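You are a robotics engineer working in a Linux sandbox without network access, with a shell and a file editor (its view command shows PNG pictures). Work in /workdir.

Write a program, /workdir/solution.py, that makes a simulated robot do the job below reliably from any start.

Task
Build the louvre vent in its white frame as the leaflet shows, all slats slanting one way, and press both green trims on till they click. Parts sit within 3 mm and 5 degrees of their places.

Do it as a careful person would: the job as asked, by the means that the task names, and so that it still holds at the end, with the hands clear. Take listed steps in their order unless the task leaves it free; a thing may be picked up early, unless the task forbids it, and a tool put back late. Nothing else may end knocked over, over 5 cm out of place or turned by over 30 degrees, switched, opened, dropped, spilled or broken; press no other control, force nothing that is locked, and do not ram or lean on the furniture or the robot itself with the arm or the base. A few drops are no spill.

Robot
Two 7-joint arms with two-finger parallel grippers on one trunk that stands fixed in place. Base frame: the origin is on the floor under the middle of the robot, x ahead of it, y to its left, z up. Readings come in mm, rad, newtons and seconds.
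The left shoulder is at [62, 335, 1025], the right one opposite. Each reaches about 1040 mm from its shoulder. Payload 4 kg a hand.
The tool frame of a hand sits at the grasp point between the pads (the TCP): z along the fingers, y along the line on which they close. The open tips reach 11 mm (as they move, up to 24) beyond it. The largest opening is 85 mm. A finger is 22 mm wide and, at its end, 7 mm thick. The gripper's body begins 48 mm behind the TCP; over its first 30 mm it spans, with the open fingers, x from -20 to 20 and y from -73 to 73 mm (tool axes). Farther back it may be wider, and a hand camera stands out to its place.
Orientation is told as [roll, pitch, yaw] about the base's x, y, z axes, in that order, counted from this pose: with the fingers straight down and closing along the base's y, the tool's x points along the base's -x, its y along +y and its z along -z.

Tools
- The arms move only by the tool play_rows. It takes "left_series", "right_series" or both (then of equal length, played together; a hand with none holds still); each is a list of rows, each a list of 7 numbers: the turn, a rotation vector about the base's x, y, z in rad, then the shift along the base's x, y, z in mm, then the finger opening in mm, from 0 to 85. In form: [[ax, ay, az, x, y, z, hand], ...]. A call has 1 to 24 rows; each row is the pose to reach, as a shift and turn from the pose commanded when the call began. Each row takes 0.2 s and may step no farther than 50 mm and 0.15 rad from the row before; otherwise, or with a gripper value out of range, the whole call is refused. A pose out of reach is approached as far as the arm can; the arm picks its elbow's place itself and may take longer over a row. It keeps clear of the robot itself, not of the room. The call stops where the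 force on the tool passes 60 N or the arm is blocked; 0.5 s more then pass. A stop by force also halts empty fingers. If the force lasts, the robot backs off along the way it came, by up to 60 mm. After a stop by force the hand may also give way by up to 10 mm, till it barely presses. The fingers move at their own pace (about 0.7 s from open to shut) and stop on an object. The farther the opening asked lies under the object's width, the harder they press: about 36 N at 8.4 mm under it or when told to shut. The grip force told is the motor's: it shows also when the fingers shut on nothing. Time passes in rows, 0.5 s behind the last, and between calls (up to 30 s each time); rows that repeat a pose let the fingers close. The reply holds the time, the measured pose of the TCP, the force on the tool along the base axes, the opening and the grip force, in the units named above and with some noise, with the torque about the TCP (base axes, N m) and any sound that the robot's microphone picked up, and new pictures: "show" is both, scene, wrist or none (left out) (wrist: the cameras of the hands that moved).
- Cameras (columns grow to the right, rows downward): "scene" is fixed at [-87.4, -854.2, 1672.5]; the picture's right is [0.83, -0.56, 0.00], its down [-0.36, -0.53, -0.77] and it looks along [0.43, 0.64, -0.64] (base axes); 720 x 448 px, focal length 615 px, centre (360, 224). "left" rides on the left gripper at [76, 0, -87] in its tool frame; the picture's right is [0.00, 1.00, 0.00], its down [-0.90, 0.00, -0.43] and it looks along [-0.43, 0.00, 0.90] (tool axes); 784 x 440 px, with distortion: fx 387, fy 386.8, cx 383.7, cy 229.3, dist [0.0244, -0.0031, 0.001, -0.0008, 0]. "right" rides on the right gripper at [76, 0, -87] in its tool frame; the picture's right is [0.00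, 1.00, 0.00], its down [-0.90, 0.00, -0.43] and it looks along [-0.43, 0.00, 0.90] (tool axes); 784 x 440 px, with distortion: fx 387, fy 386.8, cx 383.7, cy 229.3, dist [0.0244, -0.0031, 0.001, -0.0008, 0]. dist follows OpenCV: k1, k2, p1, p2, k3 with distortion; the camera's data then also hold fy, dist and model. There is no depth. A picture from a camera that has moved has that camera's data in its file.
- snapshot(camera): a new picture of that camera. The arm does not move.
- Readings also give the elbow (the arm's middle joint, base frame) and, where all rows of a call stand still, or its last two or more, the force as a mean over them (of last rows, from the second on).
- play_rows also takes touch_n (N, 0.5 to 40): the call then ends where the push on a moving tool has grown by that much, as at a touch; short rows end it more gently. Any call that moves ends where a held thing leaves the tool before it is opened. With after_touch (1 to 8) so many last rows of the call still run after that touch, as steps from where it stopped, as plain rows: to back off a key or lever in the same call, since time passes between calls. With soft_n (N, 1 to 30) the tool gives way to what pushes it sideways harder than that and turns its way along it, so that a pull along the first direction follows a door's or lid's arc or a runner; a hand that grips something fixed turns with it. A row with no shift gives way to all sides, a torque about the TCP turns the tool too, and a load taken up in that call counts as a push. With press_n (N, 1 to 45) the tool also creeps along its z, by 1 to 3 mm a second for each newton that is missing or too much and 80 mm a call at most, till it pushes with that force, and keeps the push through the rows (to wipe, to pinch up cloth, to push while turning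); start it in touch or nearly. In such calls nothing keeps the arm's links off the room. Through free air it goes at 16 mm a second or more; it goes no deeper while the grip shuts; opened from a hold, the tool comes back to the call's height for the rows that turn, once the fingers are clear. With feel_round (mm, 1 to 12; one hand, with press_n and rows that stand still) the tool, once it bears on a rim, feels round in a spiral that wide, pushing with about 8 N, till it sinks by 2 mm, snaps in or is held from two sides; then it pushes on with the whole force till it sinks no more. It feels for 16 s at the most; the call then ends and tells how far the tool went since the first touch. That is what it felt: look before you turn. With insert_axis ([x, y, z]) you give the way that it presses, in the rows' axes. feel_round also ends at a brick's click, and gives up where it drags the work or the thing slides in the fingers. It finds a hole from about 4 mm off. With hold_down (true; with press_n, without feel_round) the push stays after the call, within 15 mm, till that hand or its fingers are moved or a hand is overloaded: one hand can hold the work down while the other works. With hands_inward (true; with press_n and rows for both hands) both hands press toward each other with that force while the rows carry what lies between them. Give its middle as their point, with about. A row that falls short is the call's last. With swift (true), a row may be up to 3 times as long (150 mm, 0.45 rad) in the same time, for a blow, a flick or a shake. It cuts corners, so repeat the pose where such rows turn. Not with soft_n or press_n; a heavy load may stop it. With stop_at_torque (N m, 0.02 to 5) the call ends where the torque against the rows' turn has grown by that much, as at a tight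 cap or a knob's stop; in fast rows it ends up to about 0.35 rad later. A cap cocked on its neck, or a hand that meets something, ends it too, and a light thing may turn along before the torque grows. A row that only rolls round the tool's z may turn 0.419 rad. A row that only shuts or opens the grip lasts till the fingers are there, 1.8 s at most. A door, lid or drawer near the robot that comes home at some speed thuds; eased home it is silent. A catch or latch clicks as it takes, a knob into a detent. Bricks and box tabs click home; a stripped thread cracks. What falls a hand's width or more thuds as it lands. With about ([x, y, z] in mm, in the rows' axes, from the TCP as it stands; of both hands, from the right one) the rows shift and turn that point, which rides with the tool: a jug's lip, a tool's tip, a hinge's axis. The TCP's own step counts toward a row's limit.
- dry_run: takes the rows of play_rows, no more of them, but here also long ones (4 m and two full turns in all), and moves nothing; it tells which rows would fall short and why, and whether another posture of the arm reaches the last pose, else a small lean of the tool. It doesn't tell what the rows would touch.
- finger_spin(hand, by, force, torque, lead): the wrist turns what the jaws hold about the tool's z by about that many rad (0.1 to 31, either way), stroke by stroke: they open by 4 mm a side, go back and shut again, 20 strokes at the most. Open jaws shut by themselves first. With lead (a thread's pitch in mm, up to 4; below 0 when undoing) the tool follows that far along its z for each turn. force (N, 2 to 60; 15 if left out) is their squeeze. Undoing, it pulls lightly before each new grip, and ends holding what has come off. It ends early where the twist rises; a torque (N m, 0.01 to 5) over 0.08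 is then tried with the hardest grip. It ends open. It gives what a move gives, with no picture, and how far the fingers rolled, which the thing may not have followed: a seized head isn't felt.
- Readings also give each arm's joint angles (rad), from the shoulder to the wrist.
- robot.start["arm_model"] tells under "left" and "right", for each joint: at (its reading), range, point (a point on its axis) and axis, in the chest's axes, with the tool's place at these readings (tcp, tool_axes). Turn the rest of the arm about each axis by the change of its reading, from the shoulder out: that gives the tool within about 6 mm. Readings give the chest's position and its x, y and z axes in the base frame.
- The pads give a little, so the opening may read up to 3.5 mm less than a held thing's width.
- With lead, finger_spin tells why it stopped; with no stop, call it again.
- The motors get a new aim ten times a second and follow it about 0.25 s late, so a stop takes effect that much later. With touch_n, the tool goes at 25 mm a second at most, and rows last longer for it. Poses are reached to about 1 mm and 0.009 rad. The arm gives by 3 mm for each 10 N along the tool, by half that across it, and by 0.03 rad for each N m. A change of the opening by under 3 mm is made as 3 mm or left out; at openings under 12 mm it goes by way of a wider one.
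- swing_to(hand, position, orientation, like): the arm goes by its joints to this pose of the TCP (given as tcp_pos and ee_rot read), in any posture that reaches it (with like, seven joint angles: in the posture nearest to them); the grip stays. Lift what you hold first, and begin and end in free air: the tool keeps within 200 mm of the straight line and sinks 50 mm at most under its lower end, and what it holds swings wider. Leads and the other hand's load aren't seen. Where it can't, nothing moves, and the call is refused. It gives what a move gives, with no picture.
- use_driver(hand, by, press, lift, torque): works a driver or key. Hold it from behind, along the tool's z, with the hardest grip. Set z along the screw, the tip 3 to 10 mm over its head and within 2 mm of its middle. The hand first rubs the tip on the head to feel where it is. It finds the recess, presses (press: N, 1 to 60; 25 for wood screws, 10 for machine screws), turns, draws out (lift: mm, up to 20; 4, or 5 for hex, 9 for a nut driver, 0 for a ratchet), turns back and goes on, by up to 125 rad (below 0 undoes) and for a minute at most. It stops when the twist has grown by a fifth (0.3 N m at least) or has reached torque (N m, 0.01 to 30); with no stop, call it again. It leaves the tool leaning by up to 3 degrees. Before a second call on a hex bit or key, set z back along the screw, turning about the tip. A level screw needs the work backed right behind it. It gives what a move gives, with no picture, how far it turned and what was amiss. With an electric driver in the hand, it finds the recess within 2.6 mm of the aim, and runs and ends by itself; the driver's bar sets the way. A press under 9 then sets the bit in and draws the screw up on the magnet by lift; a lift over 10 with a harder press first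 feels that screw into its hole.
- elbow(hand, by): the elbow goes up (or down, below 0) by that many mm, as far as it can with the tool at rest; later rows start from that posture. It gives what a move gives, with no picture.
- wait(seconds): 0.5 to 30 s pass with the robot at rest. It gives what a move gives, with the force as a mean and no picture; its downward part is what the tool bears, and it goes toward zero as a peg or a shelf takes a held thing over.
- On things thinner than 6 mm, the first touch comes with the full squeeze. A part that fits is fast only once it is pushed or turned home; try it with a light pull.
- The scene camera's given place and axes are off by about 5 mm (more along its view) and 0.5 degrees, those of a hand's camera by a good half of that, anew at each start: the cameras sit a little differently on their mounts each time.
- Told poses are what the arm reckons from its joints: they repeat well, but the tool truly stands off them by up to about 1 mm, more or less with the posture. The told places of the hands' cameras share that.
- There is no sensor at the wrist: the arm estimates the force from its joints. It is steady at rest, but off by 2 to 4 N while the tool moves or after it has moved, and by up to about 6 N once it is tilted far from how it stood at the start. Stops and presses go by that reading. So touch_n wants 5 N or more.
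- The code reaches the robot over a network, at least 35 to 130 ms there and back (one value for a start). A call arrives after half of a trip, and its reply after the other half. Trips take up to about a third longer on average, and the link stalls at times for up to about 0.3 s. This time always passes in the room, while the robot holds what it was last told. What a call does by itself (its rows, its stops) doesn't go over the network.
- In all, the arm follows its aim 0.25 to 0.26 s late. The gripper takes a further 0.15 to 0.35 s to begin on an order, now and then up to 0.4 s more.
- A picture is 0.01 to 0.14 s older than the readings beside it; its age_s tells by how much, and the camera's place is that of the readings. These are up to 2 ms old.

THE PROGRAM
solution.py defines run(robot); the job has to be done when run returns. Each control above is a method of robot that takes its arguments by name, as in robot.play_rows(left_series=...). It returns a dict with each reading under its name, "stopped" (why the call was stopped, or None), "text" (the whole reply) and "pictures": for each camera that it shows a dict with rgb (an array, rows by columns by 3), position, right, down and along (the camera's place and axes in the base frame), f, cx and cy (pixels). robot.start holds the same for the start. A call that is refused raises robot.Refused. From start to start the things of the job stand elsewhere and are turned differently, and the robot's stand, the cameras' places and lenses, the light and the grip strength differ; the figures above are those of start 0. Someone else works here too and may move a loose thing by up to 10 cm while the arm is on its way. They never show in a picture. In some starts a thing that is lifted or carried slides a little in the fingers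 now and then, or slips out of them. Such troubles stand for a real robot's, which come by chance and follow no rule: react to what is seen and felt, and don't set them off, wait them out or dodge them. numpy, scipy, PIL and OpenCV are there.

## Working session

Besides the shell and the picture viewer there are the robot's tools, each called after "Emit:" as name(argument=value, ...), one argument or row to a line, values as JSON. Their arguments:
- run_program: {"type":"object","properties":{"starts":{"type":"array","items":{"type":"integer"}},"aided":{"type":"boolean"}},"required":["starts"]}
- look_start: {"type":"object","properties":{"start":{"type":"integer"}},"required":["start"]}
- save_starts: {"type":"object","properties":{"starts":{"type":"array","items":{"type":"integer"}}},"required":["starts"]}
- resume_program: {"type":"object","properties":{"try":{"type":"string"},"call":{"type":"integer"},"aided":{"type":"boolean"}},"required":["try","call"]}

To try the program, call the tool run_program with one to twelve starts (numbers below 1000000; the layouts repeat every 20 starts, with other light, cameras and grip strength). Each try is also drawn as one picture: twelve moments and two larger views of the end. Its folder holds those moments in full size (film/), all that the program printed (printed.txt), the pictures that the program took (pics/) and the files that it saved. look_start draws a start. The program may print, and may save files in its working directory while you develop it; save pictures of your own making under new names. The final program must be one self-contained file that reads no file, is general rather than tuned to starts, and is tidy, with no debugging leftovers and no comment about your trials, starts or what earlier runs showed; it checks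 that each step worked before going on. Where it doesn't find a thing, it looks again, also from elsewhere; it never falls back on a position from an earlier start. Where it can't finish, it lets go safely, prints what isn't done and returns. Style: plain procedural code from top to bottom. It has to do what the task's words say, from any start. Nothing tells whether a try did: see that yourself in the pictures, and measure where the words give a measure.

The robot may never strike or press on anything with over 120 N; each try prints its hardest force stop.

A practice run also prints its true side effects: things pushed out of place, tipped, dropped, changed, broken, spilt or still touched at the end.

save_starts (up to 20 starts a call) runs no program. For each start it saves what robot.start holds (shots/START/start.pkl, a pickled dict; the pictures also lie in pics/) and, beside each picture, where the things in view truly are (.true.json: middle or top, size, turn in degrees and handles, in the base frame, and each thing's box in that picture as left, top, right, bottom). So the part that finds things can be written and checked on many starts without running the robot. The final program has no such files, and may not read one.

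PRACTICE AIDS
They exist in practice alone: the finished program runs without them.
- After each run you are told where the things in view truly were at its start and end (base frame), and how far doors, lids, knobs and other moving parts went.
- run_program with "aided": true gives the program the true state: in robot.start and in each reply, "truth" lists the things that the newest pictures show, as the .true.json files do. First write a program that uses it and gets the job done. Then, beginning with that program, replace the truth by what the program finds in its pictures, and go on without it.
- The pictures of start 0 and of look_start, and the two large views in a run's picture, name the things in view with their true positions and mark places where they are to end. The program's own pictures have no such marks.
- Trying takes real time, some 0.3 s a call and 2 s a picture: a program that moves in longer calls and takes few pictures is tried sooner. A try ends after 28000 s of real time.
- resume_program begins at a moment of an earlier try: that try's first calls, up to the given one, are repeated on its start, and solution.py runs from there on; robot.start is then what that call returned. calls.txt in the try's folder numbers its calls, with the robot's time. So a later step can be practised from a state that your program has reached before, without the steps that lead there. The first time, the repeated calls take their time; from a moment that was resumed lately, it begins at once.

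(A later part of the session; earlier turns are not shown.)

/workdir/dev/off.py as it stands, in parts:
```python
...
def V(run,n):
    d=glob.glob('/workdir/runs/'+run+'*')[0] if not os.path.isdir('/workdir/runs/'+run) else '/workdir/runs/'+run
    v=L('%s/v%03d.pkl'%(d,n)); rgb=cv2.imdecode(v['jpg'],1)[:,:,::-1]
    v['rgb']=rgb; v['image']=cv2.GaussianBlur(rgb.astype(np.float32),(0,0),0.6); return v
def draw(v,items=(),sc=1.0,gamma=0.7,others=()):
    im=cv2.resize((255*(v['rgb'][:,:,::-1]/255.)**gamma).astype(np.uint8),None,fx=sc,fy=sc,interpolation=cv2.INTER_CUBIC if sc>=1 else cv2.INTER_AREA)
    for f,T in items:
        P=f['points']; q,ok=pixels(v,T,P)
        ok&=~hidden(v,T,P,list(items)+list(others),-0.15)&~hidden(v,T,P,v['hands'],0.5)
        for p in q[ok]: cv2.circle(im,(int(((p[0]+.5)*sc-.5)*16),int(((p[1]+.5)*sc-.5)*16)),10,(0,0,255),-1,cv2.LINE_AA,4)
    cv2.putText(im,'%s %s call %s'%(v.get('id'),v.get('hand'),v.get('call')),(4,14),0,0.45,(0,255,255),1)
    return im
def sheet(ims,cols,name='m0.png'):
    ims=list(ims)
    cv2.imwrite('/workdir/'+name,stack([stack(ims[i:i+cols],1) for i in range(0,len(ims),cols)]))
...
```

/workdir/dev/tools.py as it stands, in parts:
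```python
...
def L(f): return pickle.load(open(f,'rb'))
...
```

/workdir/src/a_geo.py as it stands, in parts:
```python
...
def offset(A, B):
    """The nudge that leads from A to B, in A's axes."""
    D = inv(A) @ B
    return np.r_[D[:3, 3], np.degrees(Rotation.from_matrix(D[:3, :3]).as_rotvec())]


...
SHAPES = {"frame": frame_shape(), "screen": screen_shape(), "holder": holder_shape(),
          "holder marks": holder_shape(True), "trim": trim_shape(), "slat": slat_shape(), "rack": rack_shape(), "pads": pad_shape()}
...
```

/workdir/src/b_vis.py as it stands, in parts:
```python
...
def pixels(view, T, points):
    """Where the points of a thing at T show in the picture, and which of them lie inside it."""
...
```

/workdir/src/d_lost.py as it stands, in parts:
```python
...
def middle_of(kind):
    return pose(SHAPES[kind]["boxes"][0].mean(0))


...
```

```bash
cd /workdir && cat src/e_job.py
```

```text
# ---------------------------------------------------------------- taking a part

BITES = {"screen": (12.5,), "holder": (9.5, 9.5), "slat": (16.0, 8.0), "trim": (9.5, 9.5)}   # from the top, a side
ENTRY = {"screen": 33.0, "holder": 33.0, "slat": 27.0, "trim": 6.4}   # from first contact to the seat
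HOVER = {"screen": 75.0, "holder": 75.0, "slat": 42.0, "trim": 20.0}
TAKERS = {"screen": ["frame"], "holder": ["frame"], "slat": ["holder far", "holder near"], "trim": ["frame"]}
CARRY_HEIGHT = 92.0


def face_of(kind, side):
    """The pose of the face that a hand comes from (0: the top, 90 or -90: a side), and its width."""
    lo, hi = SHAPES[kind]["boxes"][-1]
    width, height = (hi - lo)[[2, 0] if side else [0, 2]]
    return raised(pose((lo + hi) / 2, pitch=side), height / 2), width


def grip_at(tips, yaw, bite, width):
    """The tool's pose with the shut fingertips sunk by the bite below a pose."""
    return raised(tips @ pose(yaw=yaw) @ FINGERS_DOWN, bite - tip_reach(width))


def surroundings(T, but=None):
    """Points on the known things near a pose."""
    points = np.concatenate([put(at, skin(form)) for form, at in known(but)])
    return points[norm(points - T[:3, 3], axis=1) < 210]


def room_below(tips, width, gap, points):
    """How far fingers that close from a gap to a width can sink below a pose till the hand touches."""
    across, along, up = put(inv(tips), points).T
    across, along, room = np.abs(across), np.abs(along), np.inf
    for k, (x, y, z) in enumerate(hand_boxes(gap)[:, 1] - (0, 0, tip_reach(gap))):
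        below = (along < x + 1.5) & (across < y + 1.5) & (across > (width / 2 - 0.5 if k < 4 else -1))
        lowest = tips[2, 3] - np.abs(tips[2, :2]) @ (y, x) - tips[2, 2] * z
        room = min(room, -up[below].max(initial=-np.inf) - z, (lowest - table_height()) / tips[2, 2])
    return room


def handover_pose(giver, kind, side):
    """Where a part that is held by a side shows its top to the other hand."""
    x, _, z = placed["frame"][:3, 3]
    T = pose((max(x - 150, 430), 0, z + 160), roll=45 * SIDE[giver]) @ pose(yaw=90)
    return T @ pose(yaw=0 if T[2, 0] * side > 0 else 180) @ inv(middle_of(kind))


def can_hand_over(hand, kind, along):
    return kind != "slat" or (hand == "left" and abs(along) > 14)


def plan_grip(name, goal, variety):
    """The easiest way to take a part as it lies, or None.

    It tells the hand, its pose in the part's axes, the side, the fingers' gap, whether they go down
    to a touch, and which way round the part is to end.
    """
    kind, T = kind_of(name), placed[name]
    points, reach, ways = surroundings(T, name), min(half_size(kind)[1] - 12, 100), []
    for side in (0, 90, -90)[:2 * len(BITES[kind]) - 1]:
        face, width = face_of(kind, side)
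        twists = np.arange(-24, 25, 4) if side else (0, -12, 12, -24, 24)
        for along, lean, twist, spare in itertools.product(np.linspace(-reach, reach, 13), range(-30, 31, 10),
                                                           twists, (12, 6)):
            best_along = 36 if side else 0
            cost = abs(abs(along) - best_along) / 20 + abs(lean) / 8 + abs(twist) / 8 + (12 - spare) / 4 + abs(side) / 20
            if side or kind != "slat" or abs(along) < 28:
                ways.append((cost + variety * DICE.random(), side, face, width, along, lean, twist, spare))
    best = None
    for cost, side, face, width, along, lean, twist, spare in sorted(ways, key=lambda way: way[0]):
        if best and cost + 1.5 > best["cost"]:
            break
        tips = face @ pose((0, along, 0), roll=lean, pitch=twist)
        if (T @ tips)[2, 2] < 0.68:
            continue
        full, slope = BITES[kind][bool(side)], np.sin(np.radians(abs(twist)))
        depth = min(full, SHAPES[kind]["boxes"][-1, 1, 0] * 2) if side else full
        span, low = width * np.cos(np.radians(twist)) + depth * slope, width / 2 * slope
        tips = tips @ pose((np.sign(twist) * depth * slope / 2, 0, -low))
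        room = room_below(T @ tips, span, span + spare, points)
        if kind == "screen":
            room = min(room, 15 - (span + spare + 14) / 2 * slope - 11 * np.sin(np.radians(abs(lean))) - low)
        if room < (1.2 if side else 5):
            continue
        bite = min(full, room if room < 5 else room - 1.5)
        cost += (full - bite) / 4 + 2 * max(0.0, 3 - room)
        for hand, yaw, turn in itertools.product(OTHER, (90, 270), (0,) if side or kind == "holder" else (0, 180)):
            grip, end, extra = grip_at(tips, yaw, bite, span), goal @ pose(yaw=turn), 0.0
            stops = [T @ grip, shifted(T @ grip, (0, 0, 90))]
            if not side:
                stops += [end @ grip, raised(end, HOVER[kind] + 20) @ grip]
                extra = 1000 * (kind == "slat" and hand == "left")
            elif can_hand_over(hand, kind, along):
                stops += [handover_pose(hand, kind, side) @ grip]
            else:
                extra = 6
            extra += 10 * sum(strain(hand, U) for U in stops) + 4 * (1 + stops[0][2, 2])
            extra += sum(norm(from_shoulder(hand, U)) / 400 - 0.3 * SIDE[hand] * U[1, 0] for U in stops[::2])
            if cost + extra < (best["cost"] if best else 60):
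                best = {"cost": cost + extra, "hand": hand, "grip": grip, "side": side, "width": span,
                        "gap": span + spare, "touch": room < 5, "end": end}
                best["dbg"] = np.array([along, lean, twist, spare, room, bite, hand_yaw(T @ grip)])  #D
    log("  plan", name, best and (round(best["cost"], 1), best["hand"], best["side"], best["dbg"]))  #D
    return best


def holding(hand, width):
    return opening(hand) > 1 and abs(opening(hand) - width) < (2 if width < 5 else 5)


def still_there(hand, name):
    """Whether a loose part lies between the open fingers as expected; notes where exactly."""
    kind, T = kind_of(name), placed[name]
    view, axes = look(hand), own_axes(inv(tool(hand)) @ T)
    U, match, _ = locate([view], SHAPES[kind], T, doubt_of(1, 1, 1, 0.5, 0.5, 0.5), known(name),
                         (axes[[0, 5]], axes[[1, 2]]), axes[:1])
    colour = colour_share(kind, [view], U, known(name))
    log("  still there", match, colour, offset(T, U))  #D
    if match > 0.6:
        placed[name] = T @ nudge(offset(T, U) * np.isin(range(6), axes[[0, 5]]))
    return match > 0.35 and colour > 0.5


def viewpoint(kind, at):
    """A pose behind a grip from which the camera sees a part's far end, or a slat's face."""
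    back = max(75 if kind == "slat" else 95, (table_height() + 110 - at[2, 3]) / -at[2, 2])
    aside = (0, -35 * np.sign(at[0, 1] - at[2, 1]), -back) if kind == "slat" else (-25, 0, -back)
    return at @ pose(aside)


def close_on(name, plan):
    """Brings the open fingers over a part and shuts them. Returns whether they hold it."""
    hand, grip = plan["hand"], plan["grip"]
    go(hand, raised(placed[name] @ grip, -75), plan["gap"])
    if go(hand, raised(placed[name] @ grip, -32), step=20) and still_there(hand, name):
        at = placed[name] @ grip
        if plan["touch"]:
            if go(hand, raised(at, -4), touch_n=8):
                go(hand, raised(at, 4), step=0.8, touch_n=5)
        else:
            go(hand, at, touch_n=8)
        log("  at grip", offset(at, tool(hand)), bot["read"][hand + "_force"])  #D
        if offset(at, tool(hand))[2] > -4 and still_there(hand, name):
            set_fingers(hand, 0)
            log("  gap", opening(hand), bot["read"][hand + "_gripper_force"], bot["read"][hand + "_force"])  #D
            if holding(hand, plan["width"]):
                plan["width"], plan["grip"] = opening(hand), inv(placed[name]) @ tool(hand)
                return True
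            set_fingers(hand, plan["gap"])
    go(hand, raised(bot["aim"][hand], -75))
    return False


def pick(name, goal, variety):
    """Takes a loose part. Returns the plan by which it is held, or None."""
    kind = kind_of(name)
    for _ in range(3):
        plan = plan_grip(name, goal, variety)
        if plan is None:
            return None
        hand = plan["hand"]
        if kind == "slat" and placed[name][2, 2] > 0.99 and not twisted(OTHER[hand]):
            travel(OTHER[hand], lookout(OTHER[hand], kind, goal), 85)
        else:
            rest(OTHER[hand])
        if twisted(hand):
            rest(hand)
        travel(hand, viewpoint(kind, placed[name] @ plan["grip"]), max(60, plan["gap"]))
        match, T = refine(kind, [look(hand)], placed[name], known(name), (0,))
        moved = offset(placed[name], T)
        log("  near look", name, match, moved)  #D
        if match < 0.4:
            return None
        placed[name] = T
        if norm(moved) < 6:
            break
    return plan if close_on(name, plan) else None


def lowest_point(kind, T):
    return put(T, SHAPES[kind]["points"])[:, 2].min() - table_height()


def carry(kind, plan, T, height=CARRY_HEIGHT):
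    """Moves the held part to a pose, but no lower than a height. Returns whether it is still held."""
    T = shifted(T, (0, 0, max(0.0, height - lowest_point(kind, T))))
    go(plan["hand"], T @ plan["grip"], step=22)
    return holding(plan["hand"], plan["width"])


def in_hand(plan):
    return tool(plan["hand"]) @ inv(plan["grip"])


def lift(kind, plan):
    """Draws the held part out from under whatever stands over it, then lifts it."""
    T = in_hand(plan)
    points = surroundings(T)
    points = points[~within(SHAPES[kind], T, points, -0.3)]
    face = T @ face_of(kind, plan["side"])[0]
    ways = [np.array([0, 0, 30.0])] + [face[:3, :3] @ way for way in
                                       ((0, 0, 30), (28, 0, 5), (-28, 0, 5), (0, 40, 5), (0, -40, 5))]
    hits = [sum(within(SHAPES[kind], shifted(T, way * s), points, -0.3).sum() for s in np.arange(1, 11) / 10)
            + sum(within(SHAPES[kind], shifted(T, way + (0, 0, z)), points, -0.3).sum() for z in range(3, 45, 3))
            + 1000 * (way[2] < 0) + 5 * k for k, way in enumerate(ways)]
    log("  way out", hits)  #D
    arm_drop(plan["hand"], kind)  #D
    if np.argmin(hits):
        go(plan["hand"], shifted(T, ways[np.argmin(hits)]) @ plan["grip"], step=6, touch_n=12)
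    return holding(plan["hand"], plan["width"]) and carry(kind, plan, in_hand(plan))


def let_go(plan):
    set_fingers(plan["hand"], plan["width"] + 12)
    go(plan["hand"], raised(bot["aim"][plan["hand"]], -50), step=20)


def lay_down(kind, plan):
    """Puts the held part on a free spot of the table between the frame and the robot."""
    hand, spots = plan["hand"], []
    face = face_of(kind, plan["side"])[0]
    points = surroundings(placed["frame"] @ pose((-150, 0, 0)))
    for x, y, yaw in itertools.product((-130, -160, -190), range(-60, 101, 20), (0, 180)):
        T = placed["frame"] @ pose((x, y, 0), yaw=yaw) @ inv(face)
        T = shifted(T, (0, 0, -lowest_point(kind, T)))
        free = norm(np.maximum(np.abs(put(inv(T @ face), points)[:, :2]) - (0, half_size(kind)[1]), 0), axis=1).min()
        spots.append((5 * strain(hand, T @ plan["grip"]) - min(free, 75) / 10 + abs(T[1, 3] - 40) / 100, T))
    T = min(spots, key=lambda spot: spot[0])[1]
    log("  lay down", offset(placed["frame"], T))  #D
    if carry(kind, plan, in_hand(plan)) and carry(kind, plan, T) and carry(kind, plan, T, 25):
        go(hand, shifted(T, (0, 0, -2)) @ plan["grip"], step=3, touch_n=6)
    mislaid.append((kind, in_hand(plan)))
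    let_go(plan)


def hand_over(kind, plan, goal):
    """Has the other hand take a part, that is held by a side, by its top. Returns its plan, or None."""
    giver, taker = plan["hand"], OTHER[plan["hand"]]
    if not carry(kind, plan, handover_pose(giver, kind, plan["side"])):
        return None
    T, held_at = in_hand(plan), plan["grip"][1, 3] + tip_reach(plan["width"]) * plan["grip"][1, 2]
    face, width = face_of(kind, 0)
    along = held_at - np.copysign(max(44 if kind == "slat" else 60, abs(held_at)), held_at)
    grip = grip_at(face @ pose((0, along, 0)), 90 if T[0, 1] > 0 else 270, BITES[kind][0], width)
    if (T @ grip)[0, 0] < 0:
        grip = grip @ pose(yaw=180)
    travel(taker, raised(T @ grip, -130), 60)
    go(taker, viewpoint(kind, T @ grip))
    views = [look(giver), look(taker)]
    poses = jittered(np.tile(T @ middle_of(kind), (5000, 1, 1)), (4, 5, 4, 3, 14, 10))
    match, U = best_of(kind, views, known(), bred(kind, views, known(), poses), T)
    log("  in giver", match, offset(T, U))  #D
    note(kind, U, views)  #D
    if match < 0.35 or not holding(giver, plan["width"]) or norm(offset(T, U)) > 45:
        return None
    name = note_loose(kind, locate(views[1:], SHAPES[kind], U, doubt_of(1, 0.5, 0.5, 0.2, 0.5, 0.3), known())[0])
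    ends = [goal @ pose(yaw=turn) for turn in ((0,) if kind == "holder" else (0, 180))]
    new = {"hand": taker, "grip": grip, "side": 0, "width": width, "gap": width + 22, "touch": False,
           "end": min(ends, key=lambda end: strain(taker, end @ grip) - 0.1 * SIDE[taker] * (end @ grip)[1, 0])}
    taken = close_on(name, new)
    del placed[name]
    if not taken:
        return None
    set_fingers(giver, plan["width"] + 20)
    go(giver, raised(bot["aim"][giver], -90))
    rest(giver)
    return new


# ---------------------------------------------------------------- fitting a part

def lookout(hand, kind, goal, busy=()):
    """Where a hand's camera sees both the frame and a part over its goal, clear of the busy hand's poses."""
    x, y, z = placed["frame"][:3, 3]
    if kind == "slat":
        spot = x, goal[1, 3] + 115 * SIDE[hand], z + 150
    else:
        spot = (x + goal[0, 3]) / 2, y + 200 * SIDE[hand], z + 200
    T = pose(spot, yaw=-90 * SIDE[hand]) @ pose(pitch=-14) @ FINGERS_DOWN
    while any(within(HAND, T, put(U, skin(HAND)[::9]), -15).any() for U in busy):
        T = shifted(T, (0, 15 * SIDE[hand], 0))
        log("  lookout shifted")  #D
    return T


def centred(grip):
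    """A grip as it is once the pads have squared the part up between them."""
    pads = put(grip, (0, 0, 18))
    square = shifted(grip, -pads)
    turn = Rotation.align_vectors([[np.sign(grip[0, 1]), 0, 0]], [grip[:3, 1]])[0]
    return shifted(nudge(np.r_[0, 0, 0, turn.as_rotvec(degrees=True)]) @ square, pads * (0, 1, 1))


def measure(kind, plan):
    """Measures the held part against those that take it, in both hands' pictures, and corrects the grip.

    Returns whether the part was seen.
    """
    form, own, other = SHAPES[kind], look(plan["hand"]), look(OTHER[plan["hand"]])
    guess = own["tool"] @ inv(centred(plan["grip"]))
    fixed, more = anchored(own, guess, [(form, guess)], TAKERS[kind])
    other = anchored(other, guess, [(form, guess)], TAKERS[kind])[0]
    guess = fixed["pose"] @ inv(own["pose"]) @ guess
    fits = []
    for slide, turn in ((0.7, 0.3), (2.5, 1.5), (7, 7)):
        T, _, doubt = locate([fixed, other], form, guess, doubt_of(0.2, slide, slide, turn, 0.3, 0.15), known(),
                             ([1, 2, 3], [1, 2, 3]))
        held = locate([fixed], form, T, doubt + doubt_of(0.1, 0.2, 0.2, 0.1, 0.1, 0.05), known(), (), (0,))[1]
        U, seen, left = locate([other], form, T, doubt + more + doubt_of(0.2, 0.2, 0.2, 0.1, 0.1, 0.1), known(), [[0, 5]])
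        log("  held", kind, slide, held, seen, offset(guess, T), offset(T, U), np.sqrt(np.diag(left))[:3])  #D
        fits.append(((held + seen) / 2 - 0.01 * slide, U))
        if held > 0.6 and seen > 0.7:
            break
    match, T = max(fits, key=lambda fit: fit[0])
    note(kind, T, [fixed, other], guess=own["pose"] @ inv(fixed["pose"]) @ guess)  #D
    if match > 0.4:
        plan["grip"] = inv(T) @ own["tool"]
    return match > 0.4


def seated(hand, kind, goal):
    """The part's pose if the cameras see it sit in its place, else None."""
    hands = [OTHER[hand]] if kind == "slat" else [hand, OTHER[hand]]
    views = [anchored(look(h), goal, [(SHAPES[kind], goal)], TAKERS[kind])[0] for h in hands]
    doubt = doubt_of(0.3 if kind == "slat" else 0.7, 0.7, 0.7, 0.3, 0.5, 0.3)
    fits = [locate(chosen, SHAPES[kind], goal, doubt, known(), ([2, 3], [0, 5], [1, 2]), (2,) if kind == "slat" else (1, 2))
            for chosen in [views] + [[view] for view in views]]
    T, match = fits[0][0], max(fits[0][1], np.mean([fit[1] for fit in fits[1:]]))
    log("  seated", kind, match, offset(goal, T), np.array([fit[1] for fit in fits]))  #D
    note(kind, T, views)  #D
    return T if match > 0.4 and in_place(kind, T, goal) else None


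def in_place(kind, T, goal):
    flips = [pose()] if kind == "holder" else [pose(), pose(yaw=180)]
    misses = [np.abs(offset(goal, T @ flip)) for flip in flips]
    return any((miss < (2, 2.5, 2.5, 1, 4, 1.5)).all() for miss in misses)


def fit(kind, plan):
    """Brings the held part into its place. Returns whether it is there."""
    hand, goal = plan["hand"], plan["end"]
    plan["grip"] = centred(plan["grip"])
    hover, here = raised(goal, HOVER[kind]), in_hand(plan)
    if kind == "slat" and abs(here[0, 1]) < 0.9:
        if not carry(kind, plan, pose(here[:3, 3], yaw=heading(goal[:, 1]) - 90)):
            return False
    if not carry(kind, plan, hover):
        return False

    def watch():
        travel(OTHER[hand], lookout(OTHER[hand], kind, goal, [T @ plan["grip"] for T in (hover, goal)]), 85)

    chamfer_side, along, jams = -0.6 * np.sign(goal[2, 0]) * (kind == "slat"), 0.0, 0
    for attempt in range(5):
        if not go(hand, hover @ plan["grip"], step=15):
            return False
        watch()
        before = plan["grip"]
        if not holding(hand, plan["width"]):
            return False
        if not measure(kind, plan):
            continue
        tipped = offset(inv(before), inv(plan["grip"]))[3]
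        if attempt and abs(tipped) > 1.5:   # the end that caught has been pushed up
            along, jams = along - 0.8 * np.sign(tipped) * (kind != "trim"), jams + 1
            log("  JAM", tipped, along)  #D
        if jams > 2:
            break
        watch()
        if go(hand, goal @ pose((chamfer_side, along, ENTRY[kind] + 4)) @ plan["grip"], step=4, touch_n=12):
            log("  before", offset(goal, in_hand(plan)), bot["read"][hand + "_force"])  #D
            go(hand, goal @ pose((0, along, -2)) @ plan["grip"], step=5, touch_n=7)
        log("  after", offset(goal, in_hand(plan)), bot["read"][hand + "_force"])  #D
        if not holding(hand, plan["width"]):
            return False
        if offset(goal, in_hand(plan))[2] < 2.5 and seated(hand, kind, goal) is not None:
            return True
    go(hand, hover @ plan["grip"], step=15)
    return False


def press_trim(trim):
    """Presses on a trim's middle with the shut fingers. Returns whether it clicked."""
    top = put(trim, (0, 0, 12))
    touches = {hand: raised(pose(top, yaw=-90 * SIDE[hand]) @ FINGERS_DOWN, -tip_reach(0)) for hand in OTHER}
    hand = min(OTHER, key=lambda h: 300 * strain(h, touches[h]) + norm((tool(h) - touches[h])[:3, 3]))
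    touch, clicked = touches[hand], False
    rest(OTHER[hand])
    travel(hand, shifted(touch, (0, 0, 30)), 0)
    for force in (30, 40, 40):
        go(hand, shifted(touch, (0, 0, 6)))
        reply = play(hand, [shifted(touch, (0, 0, -depth)) for depth in np.linspace(-4, 36, 21)], touch_n=force)
        clicked = any(sound in reply["text"] for sound in ("snap", "click"))
        log("  press", force, clicked, (tool(hand) - touch)[:3, 3], bot["read"][hand + "_force"], reply.get("heard"))  #D
        if clicked:
            break
    go(hand, shifted(touch, (0, 0, 60)))
    return clicked


# ---------------------------------------------------------------- the job

def slat_place(k):
    """Where a slat sits in slot k of both holders, as they stand."""
    seat = pose((0, FIRST_SLOT - SLOT_PITCH * k, 44), roll=SLANT) @ pose((0, -0.5, -SLOT_DEPTH), yaw=90)
    far, near = (placed[name][:3, 3] + placed[name][:3, :3] @ seat[:3, 3] for name in ("holder far", "holder near"))
    T = pose((far + near) / 2, yaw=heading(far - near))
    T[:3, :3] = T[:3, :3] @ seat[:3, :3]
    T[:3, 3] -= T[:3, 1] * ((T - placed["frame"])[:3, 3] @ placed["frame"][:3, 0]) * np.sign(T[0, 1])
    return T


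def steps():
    """The parts in the leaflet's order, each with its place."""
    F = placed["frame"]
    yield "screen", F @ pose((0, 0, FLOOR))
    yield "holder far", F @ pose((55, 0, FLOOR))
    yield "holder near", F @ pose((-55, 0, FLOOR))
    for k in range(8):
        yield f"slat {k + 1}", slat_place(k)
    yield "trim far", F @ pose((54.5, 0, POST_TOP + 1))
    yield "trim near", F @ pose((-54.5, 0, POST_TOP + 1))


def next_part(kind, goal):
    """The name of the loose part to use next, a mislaid one first; None if none is found."""
    for k in reversed(range(len(mislaid))):
        if mislaid[k][0] == kind:
            return find_again(*mislaid.pop(k))
    if not loose(kind):
        return find_again(kind, None)
    return min(loose(kind), key=lambda name: placed[name][0, 3] if kind == "slat" else norm((placed[name] - goal)[:3, 3]))


def put_in(source, goal, variety):
    """One attempt to bring a loose part to its place. Returns its pose there, or None."""
    kind = kind_of(source)
    plan = pick(source, goal, variety)
    last = placed.pop(source)
    if plan is None:
        mislaid.append((kind, last))
        return None
    if lift(kind, plan):
        if plan["side"] and can_hand_over(plan["hand"], kind, plan["grip"][1, 3]):
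            plan = hand_over(kind, plan, goal) or plan
            if plan["side"]:
                rest(OTHER[plan["hand"]])
        if not plan["side"] and fit(kind, plan):
            let_go(plan)
            T = seated(plan["hand"], kind, plan["end"])
            if T is None:
                mislaid.append((kind, goal))
            return T
    if holding(plan["hand"], plan["width"]):
        rest(OTHER[plan["hand"]])
        lay_down(kind, plan)
    else:
        log("  LOST", kind, offset(placed["frame"], in_hand(plan)))  #D
        mislaid.append((kind, in_hand(plan)))
        let_go(plan)
    return None


def install(name, goal):
    """Puts a part in its place, with new attempts after a miss or a drop. Returns whether it is there."""
    kind = kind_of(name)
    for attempt in range(8):
        source = next_part(kind, goal)
        if source is None:
            return False
        T = placed.pop(source) if in_place(kind, placed[source], goal) else put_in(source, goal, max(0, attempt - 1))
        if T is not None:
            placed[name] = T
            return kind != "trim" or press_trim(goal)
    return False


def run(robot):
    bot.update(robot=robot, read=dict(robot.start), grip={hand: 85 for hand in OTHER},
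               mount={hand: MOUNT for hand in OTHER}, aim={})
    resume() if RESUME else survey(find_frame())
    for name, place in itertools.islice(steps(), STOP):
        if name in placed:
            continue
        checkpoint(name)  #D
        log("STEP", name)  #D
        if not install(name, place):
            print("Not done:", name)
            break
    for hand in OTHER:
        rest(hand)
```

```bash
cd /workdir && cat dev/x_wig.py; echo ------; cat dev/x_inj.py; echo -----; cat dev/debug.py; echo -----; cat dev/ed.py; echo ----; cat dev/ev; echo ----; cat dev/lg; echo; cat dev/off.py; cat dev/t_plan.py; ls runs | tail -30
```

```text
def run(robot):
    bot.update(robot=robot, read=dict(robot.start), grip={hand: 85 for hand in OTHER}, mount={hand: MOUNT for hand in OTHER}, aim={})
    rng = np.random.default_rng(int(robot.start["pictures"]["left"]["rgb"].sum()))
    survey(find_frame())
    F = placed["frame"]; kind = "holder"
    goal = F @ pose((55 * rng.choice([-1, 1]), 0, FLOOR))
    source = next_part(kind, goal)
    plan = pick(source, goal, 0); placed.pop(source); lift(kind, plan); hand = plan["hand"]
    hover = raised(goal, HOVER[kind]); carry(kind, plan, hover); taken = plan["grip"]
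    last = None
    for k in range(25):
        go(hand, hover @ plan["grip"], step=15)
        travel(OTHER[hand], lookout(OTHER[hand], kind, goal, [T @ plan["grip"] for T in (hover, goal)]), 85)
        before = plan["grip"]; measure(kind, plan)
        tipped = offset(inv(before), inv(plan["grip"]))
        if last: log("RESULT", *last, "tipped", tipped[[1, 2, 3]])
        total = offset(inv(taken), inv(plan["grip"]))[3]
        if abs(total) > 4:
            go(hand, goal @ pose((0, -4 * np.sign(total), ENTRY[kind] + 6)) @ plan["grip"], step=12)
            go(hand, goal @ pose((0, -4 * np.sign(total), ENTRY[kind] - 2.2 * abs(total))) @ plan["grip"], step=4, touch_n=7)
            last = None
            continue
        a = rng.uniform(0, 6.28); e = rng.choice([0, 1.0, 1.6]); r = rng.choice([1.2, 1.8])
        off = np.array([e * np.cos(a), e * np.sin(a), 0])
        go(hand, goal @ pose(off + (0, 0, ENTRY[kind] + 3)) @ plan["grip"], step=12)
        b = offset(goal, in_hand(plan))
        rows = [goal @ pose(off + (r * np.cos(t), r * np.sin(t), ENTRY[kind] + 1.5 - 6 * t / (8 * np.pi))) @ plan["grip"] for t in np.linspace(0, 8 * np.pi, 24)]
        stop = play(hand, rows, touch_n=15)["stopped"]
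        m = offset(goal, in_hand(plan)); f = bot["read"][hand + "_force"]
        go(hand, goal @ pose(off * 0.5 + (0, 0, -2)) @ plan["grip"], step=5, touch_n=7)
        last = ("r", r, "off", off[:2], "b", b[[0, 1, 5]], "stop", bool(stop), np.array(f), "z", offset(goal, in_hand(plan))[2])
    go(hand, hover @ plan["grip"], step=15)
------

_rng = {}
def _plan(kind):
    if "r" not in _rng:
        _rng["r"] = np.random.default_rng(int(bot["robot"].start["pictures"]["left"]["rgb"].sum()) + SEED)
        _rng["n"] = {}
        _rng["when"] = {"screen": _rng["r"].choice([1, 9], p=[0.3, 0.7]), "holder": _rng["r"].integers(1, 5), "slat": _rng["r"].integers(1, 9), "trim": _rng["r"].integers(1, 5)}
        log("DROP PLAN", _rng["when"])
    _rng["n"][kind] = _rng["n"].get(kind, 0) + 1
    if _rng["n"][kind] == _rng["when"][kind]:
        rows = int(_rng["r"].integers(2, 40 if kind == "slat" else 23)); log("drop at", rows)
        return rows
DROP["plan"] = _plan
SEED = 0
-----


import pickle, time
np.set_printoptions(precision=2, suppress=True, linewidth=220)
DBG = {"n": 0, "calls": 0, "t0": time.time(), "log": open("log.txt", "w")}
def log(*a):
    print("[%d %.0f]" % (DBG["calls"], bot["read"].get("t", 0)), *[("%.2f" % x if isinstance(x, (float, np.floating)) else x) for x in a], file=DBG["log"], flush=True)
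def trace(control, arguments, reply):
    DBG["calls"] += 1
    usual = ("t:", "chest", "stops so far") + tuple(h + k for h in ("left", "right") for k in ("_tcp_pos", "_ee_rot", "_force", "_mean force", "_ft_torque", "_finger_gap", "_gripper_force", "_joint angles", "_elbow", " joints allow"))
    extra = [l for l in reply["text"].splitlines() if l.strip() and not l.startswith(usual) and not l.startswith(("picture", "pics/"))]
    try:
        P = []
        for h in ("left", "right"):
            w = put(tool(h), (0, 0, -310)); e = np.array(bot["read"][h + "_elbow"]); t = put(tool(h), (0, 0, -100))
            P.append(np.r_[np.linspace(e, w, 12), np.linspace(w, t, 8)])
        arms = norm(P[0][:, None] - P[1], axis=-1).min() - 100
        hands = 999
        if norm((tool("left") - tool("right"))[:3, 3]) < 330:
            Q = put(inv(tool("right")) @ tool("left"), skin(hand_shape(opening("left")))[::7]); B = hand_shape(opening("right"))["boxes"]
            hands = norm(np.maximum(np.maximum(B[:, 0] - Q[:, None], Q[:, None] - B[:, 1]), 0), axis=-1).min()
        if arms < 60 or hands < 8: log("   CLOSE arms", arms, "hands", hands)
    except Exception as e: log("ERR", e)
    if extra: log("   reply", control, str(extra).replace("the force on the tool changed by as much as was asked; the commanded pose now lies on the row's line, as far along as the tool got", "TOUCH"))
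def keep(view, hand):
    DBG["n"] += 1
    view["id"] = DBG["n"]
    slim = {k: v for k, v in view.items() if k not in ("image", "masks", "hands")}
    slim["hands"] = [({"boxes": s["boxes"]}, T) for s, T in view["hands"]]
    rgb = bot["read"]["pictures"][hand]["rgb"]
    slim["jpg"] = cv2.imencode(".jpg", rgb[:, :, ::-1], [cv2.IMWRITE_JPEG_QUALITY, 97, cv2.IMWRITE_JPEG_SAMPLING_FACTOR, cv2.IMWRITE_JPEG_SAMPLING_FACTOR_444])[1]
    slim["told"] = view_of(bot["read"]["pictures"][hand])["pose"]
    slim["read"] = {k: v for k, v in bot["read"].items() if k not in ("pictures", "arm_model")}
    slim["placed"] = dict(placed)
    slim["hand"] = hand; slim["call"] = DBG["calls"]; slim["mount"] = dict(bot["mount"])
    pickle.dump(slim, open("v%03d.pkl" % DBG["n"], "wb"))
def note(kind, T, views, **k):
    pickle.dump({**k, "kind": kind, "T": T, "views": [(v["id"], v["pose"]) for v in views]}, open("f%03d.pkl" % views[0]["id"], "wb"))
STOP = 99
RESUME = None
def checkpoint(name):
    pickle.dump({"placed": placed, "mount": bot["mount"], "aim": bot["aim"], "grip": bot["grip"], "calls": DBG["calls"]}, open("c_%s.pkl" % name.replace(" ", "_"), "wb"))
    log("cpu", time.process_time(), "real", time.time() - DBG["t0"])
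def resume():
    st = pickle.loads(RESUME)
    placed.update(st["placed"]); bot.update(mount=st["mount"], aim=st["aim"], grip=st["grip"]); DBG["calls"] = st["calls"]
    if "chest position" not in bot["read"]: bot["read"]["chest position"] = [0, 0, 1024.6]

DROP = {"plan": lambda kind: None, "rows": None}
def arm_drop(hand, kind):
    DROP.update(rows=DROP["plan"](kind), hand=hand, kind=kind)
def inject(control, arguments):
    key = str(DROP.get("hand")) + "_series"
    if DROP["rows"] is None or control != "play_rows" or key not in arguments: return None
    rows = [list(r) for r in arguments[key]]
    if len(rows) <= DROP["rows"]:
        DROP["rows"] -= len(rows); return None
    k = DROP["rows"]; DROP["rows"] = None
    width = bot["read"][DROP["hand"] + "_finger_gap"]
    rows = rows[:min(k + 3, 23)]
    for r in rows[k:]: r[6] = max(12.5, width + 5)
    bot["robot"].play_rows(**{key: rows + rows[-1:]}); DBG["calls"] += 1
    reply = dict(bot["robot"].play_rows(**{key: [[0] * 7] * 3}))
    reply["stopped"] = "INJECTED DROP"; reply["text"] += "\nINJECTED DROP"
    return reply
-----
def sub(f,a,b,n=1):
    s=open(f).read(); assert s.count(a)>=1,(f,a)
    if n==1: assert s.count(a)==1,(f,a,s.count(a))
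    open(f,'w').write(s.replace(a,b))
def func(f,name,new):
    """replace a top-level function"""
    import re
    s=open(f).read(); i=s.index('\ndef %s('%name)+1
    m=re.search(r'\n\n\n(?=\S)',s[i:]); j=i+m.start()+1 if m else len(s)
    open(f,'w').write(s[:i]+new.strip('\n')+'\n'+s[j:])
a='src/a_geo.py'; b='src/b_vis.py'; c='src/c_mot.py'; d='src/d_find.py'; l='src/d_lost.py'; e='src/e_job.py'
----
#!/bin/bash
# events of a run
for d in /workdir/runs/$1*/; do echo "== $(basename $d) $(cat $d/printed.txt | tail -2 | tr '\n' ' ' | cut -c1-200)"; grep "LOST\|FOUND\|not found\|CLOSE\|SHORT\|lay down\|in giver\|plan.*None\|JAM\|UNTW\|REFUS\|lookout sh\|plan.*', -\?90,\|NUDGE\|DRAG\|out of reach\|blocked" $d/log.txt | sed 's/np.float64//; s/array//; s/  */ /g' | cut -c1-125 | head -${2:-40}; done
----
#!/bin/bash
# lg RUN [from-pattern] [exclude]
f=$(ls -d /workdir/runs/$1* | head -1)/log.txt
sed -n "/${2:-STEP}/,\$p" $f | grep -v "${3:-anchor\|refine}" | cut -c1-150

import sys,glob,json,time,pickle,os
sys.path.insert(0,'/workdir/dev')
from tools import stack, L
for _f in sorted(glob.glob('/workdir/src/[a-f]_*.py')): exec(compile(open(_f).read(),_f,'exec'))
np.set_printoptions(precision=2,suppress=True,linewidth=220)
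def log(*a): print(*[("%.2f" % x if isinstance(x, (float, np.floating)) else x) for x in a])
def V(run,n):
    d=glob.glob('/workdir/runs/'+run+'*')[0] if not os.path.isdir('/workdir/runs/'+run) else '/workdir/runs/'+run
    v=L('%s/v%03d.pkl'%(d,n)); rgb=cv2.imdecode(v['jpg'],1)[:,:,::-1]
    v['rgb']=rgb; v['image']=cv2.GaussianBlur(rgb.astype(np.float32),(0,0),0.6); return v
def draw(v,items=(),sc=1.0,gamma=0.7,others=()):
    im=cv2.resize((255*(v['rgb'][:,:,::-1]/255.)**gamma).astype(np.uint8),None,fx=sc,fy=sc,interpolation=cv2.INTER_CUBIC if sc>=1 else cv2.INTER_AREA)
    for f,T in items:
        P=f['points']; q,ok=pixels(v,T,P)
        ok&=~hidden(v,T,P,list(items)+list(others),-0.15)&~hidden(v,T,P,v['hands'],0.5)
        for p in q[ok]: cv2.circle(im,(int(((p[0]+.5)*sc-.5)*16),int(((p[1]+.5)*sc-.5)*16)),10,(0,0,255),-1,cv2.LINE_AA,4)
    cv2.putText(im,'%s %s call %s'%(v.get('id'),v.get('hand'),v.get('call')),(4,14),0,0.45,(0,255,255),1)
    return im
def sheet(ims,cols,name='m0.png'):
    ims=list(ims)
    cv2.imwrite('/workdir/'+name,stack([stack(ims[i:i+cols],1) for i in range(0,len(ims),cols)]))
def truth(s): return json.load(open(f'/workdir/shots/{s%20}/pics/000_scene.true.json'))['things']
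def note(*a,**k): pass
def RD(run): return glob.glob('/workdir/runs/'+run+'*')[0] if not os.path.isdir('/workdir/runs/'+run) else '/workdir/runs/'+run
def show_fit(run,n,sc=1.0):
    f=L('%s/f%03d.pkl'%(RD(run),n)); ims=[]
    for i,P in f['views']:
        v=V(run,i); v['pose']=P
        ims.append(draw(v,[(SHAPES[f['kind']],f['T']),(SHAPES['frame'],v['placed']['frame'])],sc,others=[(SHAPES[k.split()[0]],T) for k,T in v['placed'].items() if k!='frame']))
    return ims
if __name__=='__main__' and sys.argv[1]=='f':
    sc=float(sys.argv[3]); sheet(sum([show_fit(sys.argv[2],int(n),sc) for n in sys.argv[4:]],[]),max(1,int(1600/(784*sc))))
elif __name__=='__main__':
    run=sys.argv[1]; sc=float(sys.argv[2]); ns=[]
    for a in sys.argv[3:]:
        ns+=list(range(int(a.split('-')[0]),int(a.split('-')[-1])+1))
    sheet([draw(V(run,n),sc=sc) for n in ns],max(1,int(1600/(784*sc))))
from dev.off import *
import dev.off as O
O.log=lambda *a: None if 'anchor' in a[0] or 'bred' in a[0] or 'fallen' in a[0] else log(*a)
store={}
cache=L('dev/found.pkl') if os.path.exists('dev/found.pkl') else {}
for p in sorted(glob.glob('runs/019*/d*.pkl')):
    r=p.split('/')[1]; d=L(p); vs=[V(r,i) for i in d['ids']]; placed.clear(); placed.update(vs[0]['placed']); bot['read']=vs[0]['read']; kind=d['kind']
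    if p not in cache:
        prev={'%s loose f%d'%(k,i):T for i,(q,(k,m,T)) in enumerate(cache.items()) if q.split('/')[1]==r}
        placed.update(prev); vs=[anchored(v,placed['frame'])[0] for v in vs]
        cache[p]=(kind,*best_of(kind,vs,known(),bred(kind,vs,known(),scattered(kind,d['last']@middle_of(kind),35)),pose()))
        for k in prev: del placed[k]
        pickle.dump(cache,open('dev/found.pkl','wb'))
    _,m,T=cache[p]
    name=note_loose(kind,T); F=placed['frame']
    goal=slat_place(4) if kind=='slat' else F@pose({'screen':(0,0,3),'holder':(55,0,3),'trim':(54,0,63)}[kind])
    t=time.time(); print(r[9:],d['ids'][0],'%.2f'%m,T[2,:3],end=' '); plan_grip(name,goal,0)
    if time.time()-t>6: print('   slow',time.time()-t)
018_start5
018_start6
018_start7
018_start8
018_start9
019_start0
019_start1
019_start10
019_start12
019_start16
019_start2
019_start3
019_start4
020_start10
020_start11
020_start12
020_start13
020_start2
020_start9
021_start0
021_start1
021_start10
021_start11
021_start3
021_start4
021_start5
021_start6
022_start10
022_start3
022_start4
```

```bash
cd /workdir && grep -h "snap\|click\|  press" runs/020_start2/log.txt runs/021_start0/log.txt | cut -c1-260 | head -12; grep -h "  press" runs/0{17,18,20,21}*/log.txt | awk '{print $4,$5}' | sort | uniq -c; grep -h "heard\|sound" runs/0{20,21}*/log.txt | sed 's/.*\(heard[^]]*\).*/\1/' | cut -c1-90 | sort | uniq -c | sort -rn | head
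```

```text
[331 604]    reply play_rows ['heard: snap', "stopped in row 16 (left hand): TOUCH"]
[331 604]   press 30 True [ 0.55 -0.64 -0.57] [-2.1, 0.1, 2.1] snap
[361 656]    reply play_rows ['heard: snap', "stopped in row 12 (right hand): TOUCH"]
[361 656]   press 30 True [-0.15 -0.1   0.93] [-1.6, -0.9, 1.6] snap
[348 661]    reply play_rows ['heard: snap', "stopped in row 15 (left hand): TOUCH"]
[348 661]   press 30 True [ 0.34 -0.6   0.51] [-0.6, -0.4, 1.5] snap
[401 765]    reply play_rows ['heard: snap', "stopped in row 13 (right hand): TOUCH"]
[401 765]   press 30 True [ 0.74 -0.05  0.01] [-1.3, 0.0, 2.1] snap
     34 30 True
      5 heard: snap', "stopped in row 13 (left hand): TOUCH"
      4 heard: snap', "stopped in row 15 (left hand): TOUCH"
      3 heard: snap', "stopped in row 14 (left hand): TOUCH"
      3 heard: snap', "stopped in row 12 (right hand): TOUCH"
      2 heard: snap', "stopped in row 14 (right hand): TOUCH"
      2 heard: snap', "stopped in row 13 (right hand): TOUCH"
      1 heard: snap', "stopped in row 16 (left hand): TOUCH"
```

```bash
cd /workdir && grep -n "FOUND\|not found\|plan" runs/021_start1/log.txt | tail -22 | cut -c1-170; ls runs/021_start1/f*.pkl | tail -22 | xargs -n1 basename | tr '\n' ' '
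```

```text
289:[273 591]   not found slat 0.43 [  17.9  -185.62   17.26  -56.36   62.76   77.5 ] up [-0.97  0.08  0.23]
300:[281 614]   not found slat 0.44 [  17.62 -185.03   16.13  -55.36   62.14   77.67] up [-0.97  0.08  0.25]
309:[289 637]   not found slat 0.40 [  19.76 -178.58    2.86  -28.37   27.     79.94] up [-0.58 -0.05  0.81]
320:[297 660]   FOUND slat 0.91 [  18.5  -179.63    0.48  -25.49   29.78   78.98] up [-0.59  0.    0.81]
329:[305 683]   not found slat 0.42 [  19.74 -178.54    3.89  -28.17   25.78   80.56] up [-0.57 -0.06  0.82]
339:[313 705]   not found slat 0.43 [  19.54 -178.5     4.16  -28.26   25.24   80.1 ] up [-0.57 -0.07  0.82]
349:[322 732]   not found slat 0.41 [ 155.03 -137.     10.61    3.19   67.83  -11.96] up [-0.92 -0.07  0.38]
360:[331 758]   FOUND slat 0.56 [ 184.38 -150.73   39.81    1.34   22.13   -4.76] up [-0.38  0.01  0.93]
361:[331 758]   plan slat loose 0 (np.float64(11.6), 'left', -90, array([-40.42,   0.  ,  24.  ,  12.  ,  43.01,   8.  , 265.04]))
374:[345 798]   FOUND slat 0.57 [ 184.76 -142.82   37.78    1.78   36.62   -4.87] up [-0.6  0.   0.8]
375:[345 798]   plan slat loose 0 (np.float64(9.3), 'left', -90, array([-40.42,   0.  ,   8.  ,  12.  ,  41.67,   8.  , 264.94]))
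378:[348 816]   plan slat loose 0 (np.float64(9.4), 'left', -90, array([-40.42,   0.  ,   8.  ,  12.  ,  55.24,   8.  , 265.04]))
395:[368 852]   FOUND slat 0.57 [ 191.22 -151.46   39.43    0.79   22.48   -4.29] up [-0.38 -0.    0.92]
396:[368 852]   plan slat loose 0 (np.float64(12.1), 'left', -90, array([ 32.33,   0.  ,  24.  ,  12.  ,  42.75,   8.  , 265.79]))
399:[372 871]   plan slat loose 0 (np.float64(11.9), 'left', -90, array([-24.25,   0.  ,  24.  ,  12.  ,  37.79,   8.  , 265.46]))
415:[392 905]   FOUND slat 0.59 [ 226.32 -157.19   39.17    0.02   23.27    1.12] up [-0.4   0.    0.92]
416:[392 905]   plan slat loose 0 (np.float64(11.5), 'left', -90, array([ 24.25,   0.  ,  20.  ,  12.  ,  44.28,   8.  , -88.92]))
439:[414 957]   FOUND slat 0.68 [ 244.72 -163.82   44.45   -1.55   37.78    4.11] up [-0.61 -0.    0.79]
440:[414 957]   plan slat loose 0 (np.float64(11.7), 'left', -90, array([ 40.42, -10.  ,   8.  ,  12.  ,  49.38,   8.  , -89.6 ]))
467:[434 1001]   FOUND slat 0.67 [ 252.16 -153.9    41.65   -1.01   51.74    5.84] up [-0.78  0.03  0.62]
468:[434 1001]   plan slat loose 0 (np.float64(11.3), 'left', -90, array([ 40.42,   0.  ,  -8.  ,  12.  ,  43.3 ,   8.  , -85.07]))
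471:[437 1020]   plan slat loose 0 (np.float64(11.3), 'left', -90, array([ 40.42,   0.  ,  -8.  ,  12.  ,  46.52,   8.  , -84.76]))
f065.pkl f066.pkl f070.pkl f074.pkl f078.pkl f082.pkl f086.pkl f090.pkl f094.pkl f098.pkl f102.pkl f106.pkl f110.pkl f114.pkl f118.pkl f122.pkl f126.pkl f131.pkl f139.pkl f147.pkl f154.pkl f159.pkl 
```

```bash
cd /workdir && grep -n "FOUND\|not found\|plan" runs/021_start1/log.txt | head -30 | cut -c1-170; python3 - <<'E'
from dev.off import *
for n in range(70,130,4):
    f=L('runs/021_start1/f%03d.pkl'%n); v=V('021_start1',n); print(n, offset(v['placed']['frame'],f['T']@middle_of('slat')), f['T'][2,:3])
E
python3 dev/off.py f 021_start1 1 94
```

```text
35:[10 39]   plan screen loose 0 (np.float64(2.6), 'left', 0, array([  0.  ,   0.  ,   0.  ,  12.  ,  15.  ,  12.5 , 189.92]))
56:[32 89]   FOUND screen 0.99 [-0.49  4.29 20.04  6.83 -0.16  0.39] up [0.   0.12 0.99]
57:[32 89]   plan screen loose 0 (np.float64(2.4), 'left', 0, array([  0.  ,   0.  ,   0.  ,  12.  ,  15.  ,  12.5 , -89.51]))
78:[54 138]   plan holder loose 0 (np.float64(2.2), 'left', 0, array([  0.  ,   0.  ,   0.  ,  12.  ,  44.39,   9.5 , 268.58]))
100:[78 177]   plan holder loose 1 (np.float64(2.4), 'left', 0, array([  0.  ,   0.  ,   0.  ,  12.  ,  44.07,   9.5 , 102.2 ]))
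122:[104 227]   plan slat loose 0 (np.float64(2.4), 'right', 0, array([ 0.  ,  0.  ,  0.  , 12.  , 40.  , 16.  , 90.02]))
141:[126 266]   plan slat loose 1 (np.float64(2.5), 'right', 0, array([ 0.  ,  0.  ,  0.  , 12.  , 40.  , 16.  , 90.02]))
160:[148 305]   plan slat loose 2 (np.float64(2.5), 'right', 0, array([ 0.  ,  0.  ,  0.  , 12.  , 40.  , 16.  , 90.02]))
182:[170 345]   plan slat loose 3 (np.float64(2.5), 'right', 0, array([ 0.  ,  0.  ,  0.  , 12.  , 40.  , 16.  , 90.02]))
202:[192 384]   plan slat loose 4 (np.float64(2.6), 'right', 0, array([ 0.  ,  0.  ,  0.  , 12.  , 40.  , 16.  , 90.02]))
222:[217 431]   not found slat 0.46 [  19.67 -180.01    7.28  -39.99   37.42   76.56] up [-0.77 -0.08  0.64]
231:[225 454]   not found slat 0.49 [  19.44 -183.17   11.23  -55.9    57.66   74.12] up [-0.96 -0.01  0.28]
241:[233 477]   not found slat 0.43 [  19.89 -179.03    5.33  -30.92   26.95   79.63] up [-0.61 -0.08  0.79]
252:[241 500]   FOUND slat 0.75 [  18.62 -179.54    0.51  -24.2    28.57   79.89] up [-0.56  0.01  0.83]
253:[241 500]   plan slat loose 0 None
263:[249 524]   not found slat 0.46 [  19.72 -182.49   10.67  -55.44   53.38   69.  ] up [-0.94 -0.1   0.32]
271:[257 547]   not found slat 0.45 [  20.06 -183.48   11.21  -50.88   50.06   74.88] up [-0.91 -0.05  0.41]
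280:[265 570]   not found slat 0.44 [  18.7  -184.05   13.04  -52.18   56.33   77.79] up [-0.94  0.04  0.34]
289:[273 591]   not found slat 0.43 [  17.9  -185.62   17.26  -56.36   62.76   77.5 ] up [-0.97  0.08  0.23]
300:[281 614]   not found slat 0.44 [  17.62 -185.03   16.13  -55.36   62.14   77.67] up [-0.97  0.08  0.25]
309:[289 637]   not found slat 0.40 [  19.76 -178.58    2.86  -28.37   27.     79.94] up [-0.58 -0.05  0.81]
320:[297 660]   FOUND slat 0.91 [  18.5  -179.63    0.48  -25.49   29.78   78.98] up [-0.59  0.    0.81]
329:[305 683]   not found slat 0.42 [  19.74 -178.54    3.89  -28.17   25.78   80.56] up [-0.57 -0.06  0.82]
339:[313 705]   not found slat 0.43 [  19.54 -178.5     4.16  -28.26   25.24   80.1 ] up [-0.57 -0.07  0.82]
349:[322 732]   not found slat 0.41 [ 155.03 -137.     10.61    3.19   67.83  -11.96] up [-0.92 -0.07  0.38]
360:[331 758]   FOUND slat 0.56 [ 184.38 -150.73   39.81    1.34   22.13   -4.76] up [-0.38  0.01  0.93]
361:[331 758]   plan slat loose 0 (np.float64(11.6), 'left', -90, array([-40.42,   0.  ,  24.  ,  12.  ,  43.01,   8.  , 265.04]))
374:[345 798]   FOUND slat 0.57 [ 184.76 -142.82   37.78    1.78   36.62   -4.87] up [-0.6  0.   0.8]
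375:[345 798]   plan slat loose 0 (np.float64(9.3), 'left', -90, array([-40.42,   0.  ,   8.  ,  12.  ,  41.67,   8.  , 264.94]))
378:[348 816]   plan slat loose 0 (np.float64(9.4), 'left', -90, array([-40.42,   0.  ,   8.  ,  12.  ,  55.24,   8.  , 265.04]))
70 [  20.22 -163.84   20.66  -39.99   37.42   76.56] [-0.77 -0.08  0.64]
74 [  20.21 -163.04   17.15  -55.9    57.66   74.12] [-0.96 -0.01  0.28]
78 [  19.82 -166.2    21.96  -30.92   26.95   79.63] [-0.61 -0.08  0.79]
82 [  20.37 -167.82   17.85  -24.2    28.57   79.89] [-0.56  0.01  0.83]
86 [  21.02 -162.62   17.34  -55.44   53.38   69.  ] [-0.94 -0.1   0.32]
90 [  20.73 -164.36   19.89  -50.88   50.06   74.88] [-0.91 -0.05  0.41]
94 [  19.42 -164.34   20.25  -52.18   56.33   77.79] [-0.94  0.04  0.34]
98 [  18.47 -165.21   22.14  -56.36   62.76   77.5 ] [-0.97  0.08  0.23]
102 [  18.32 -164.71   21.37  -55.36   62.14   77.67] [-0.97  0.08  0.25]
106 [  20.23 -166.26   19.86  -28.37   27.     79.94] [-0.58 -0.05  0.81]
110 [  20.33 -167.41   17.47  -25.49   29.78   78.98] [-0.59  0.    0.81]
114 [  19.91 -166.5    21.1   -28.17   25.78   80.56] [-0.57 -0.06  0.82]
118 [  19.61 -166.53   21.41  -28.26   25.24   80.1 ] [-0.57 -0.07  0.82]
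122 [ 174.21 -140.2    18.56    3.19   67.83  -11.96] [-0.92 -0.07  0.38]
126 [ 192.26 -151.54   59.26    1.34   22.13   -4.76] [-0.38  0.01  0.93]
```

```bash
cd /workdir && python3 - <<'E'
from dev.off import *
ims=[]
for n in (106,110):
    f=L('runs/021_start1/f%03d.pkl'%n); T=f['T']
    for i,P in f['views']:
        v=V('021_start1',i); v['pose']=P
        im=draw(v,[(SHAPES['slat'],T)],2.0)
        q=pixels(v,T,np.array([[0,0,21.]]))[0][0]*2
        x,y=int(np.clip(q[0]-200,0,1568-400)),int(np.clip(q[1]-150,0,880-300))
        ims.append(im[y:y+300,x:x+400])
sheet(ims,4)
E
```

```text
(no output)
```

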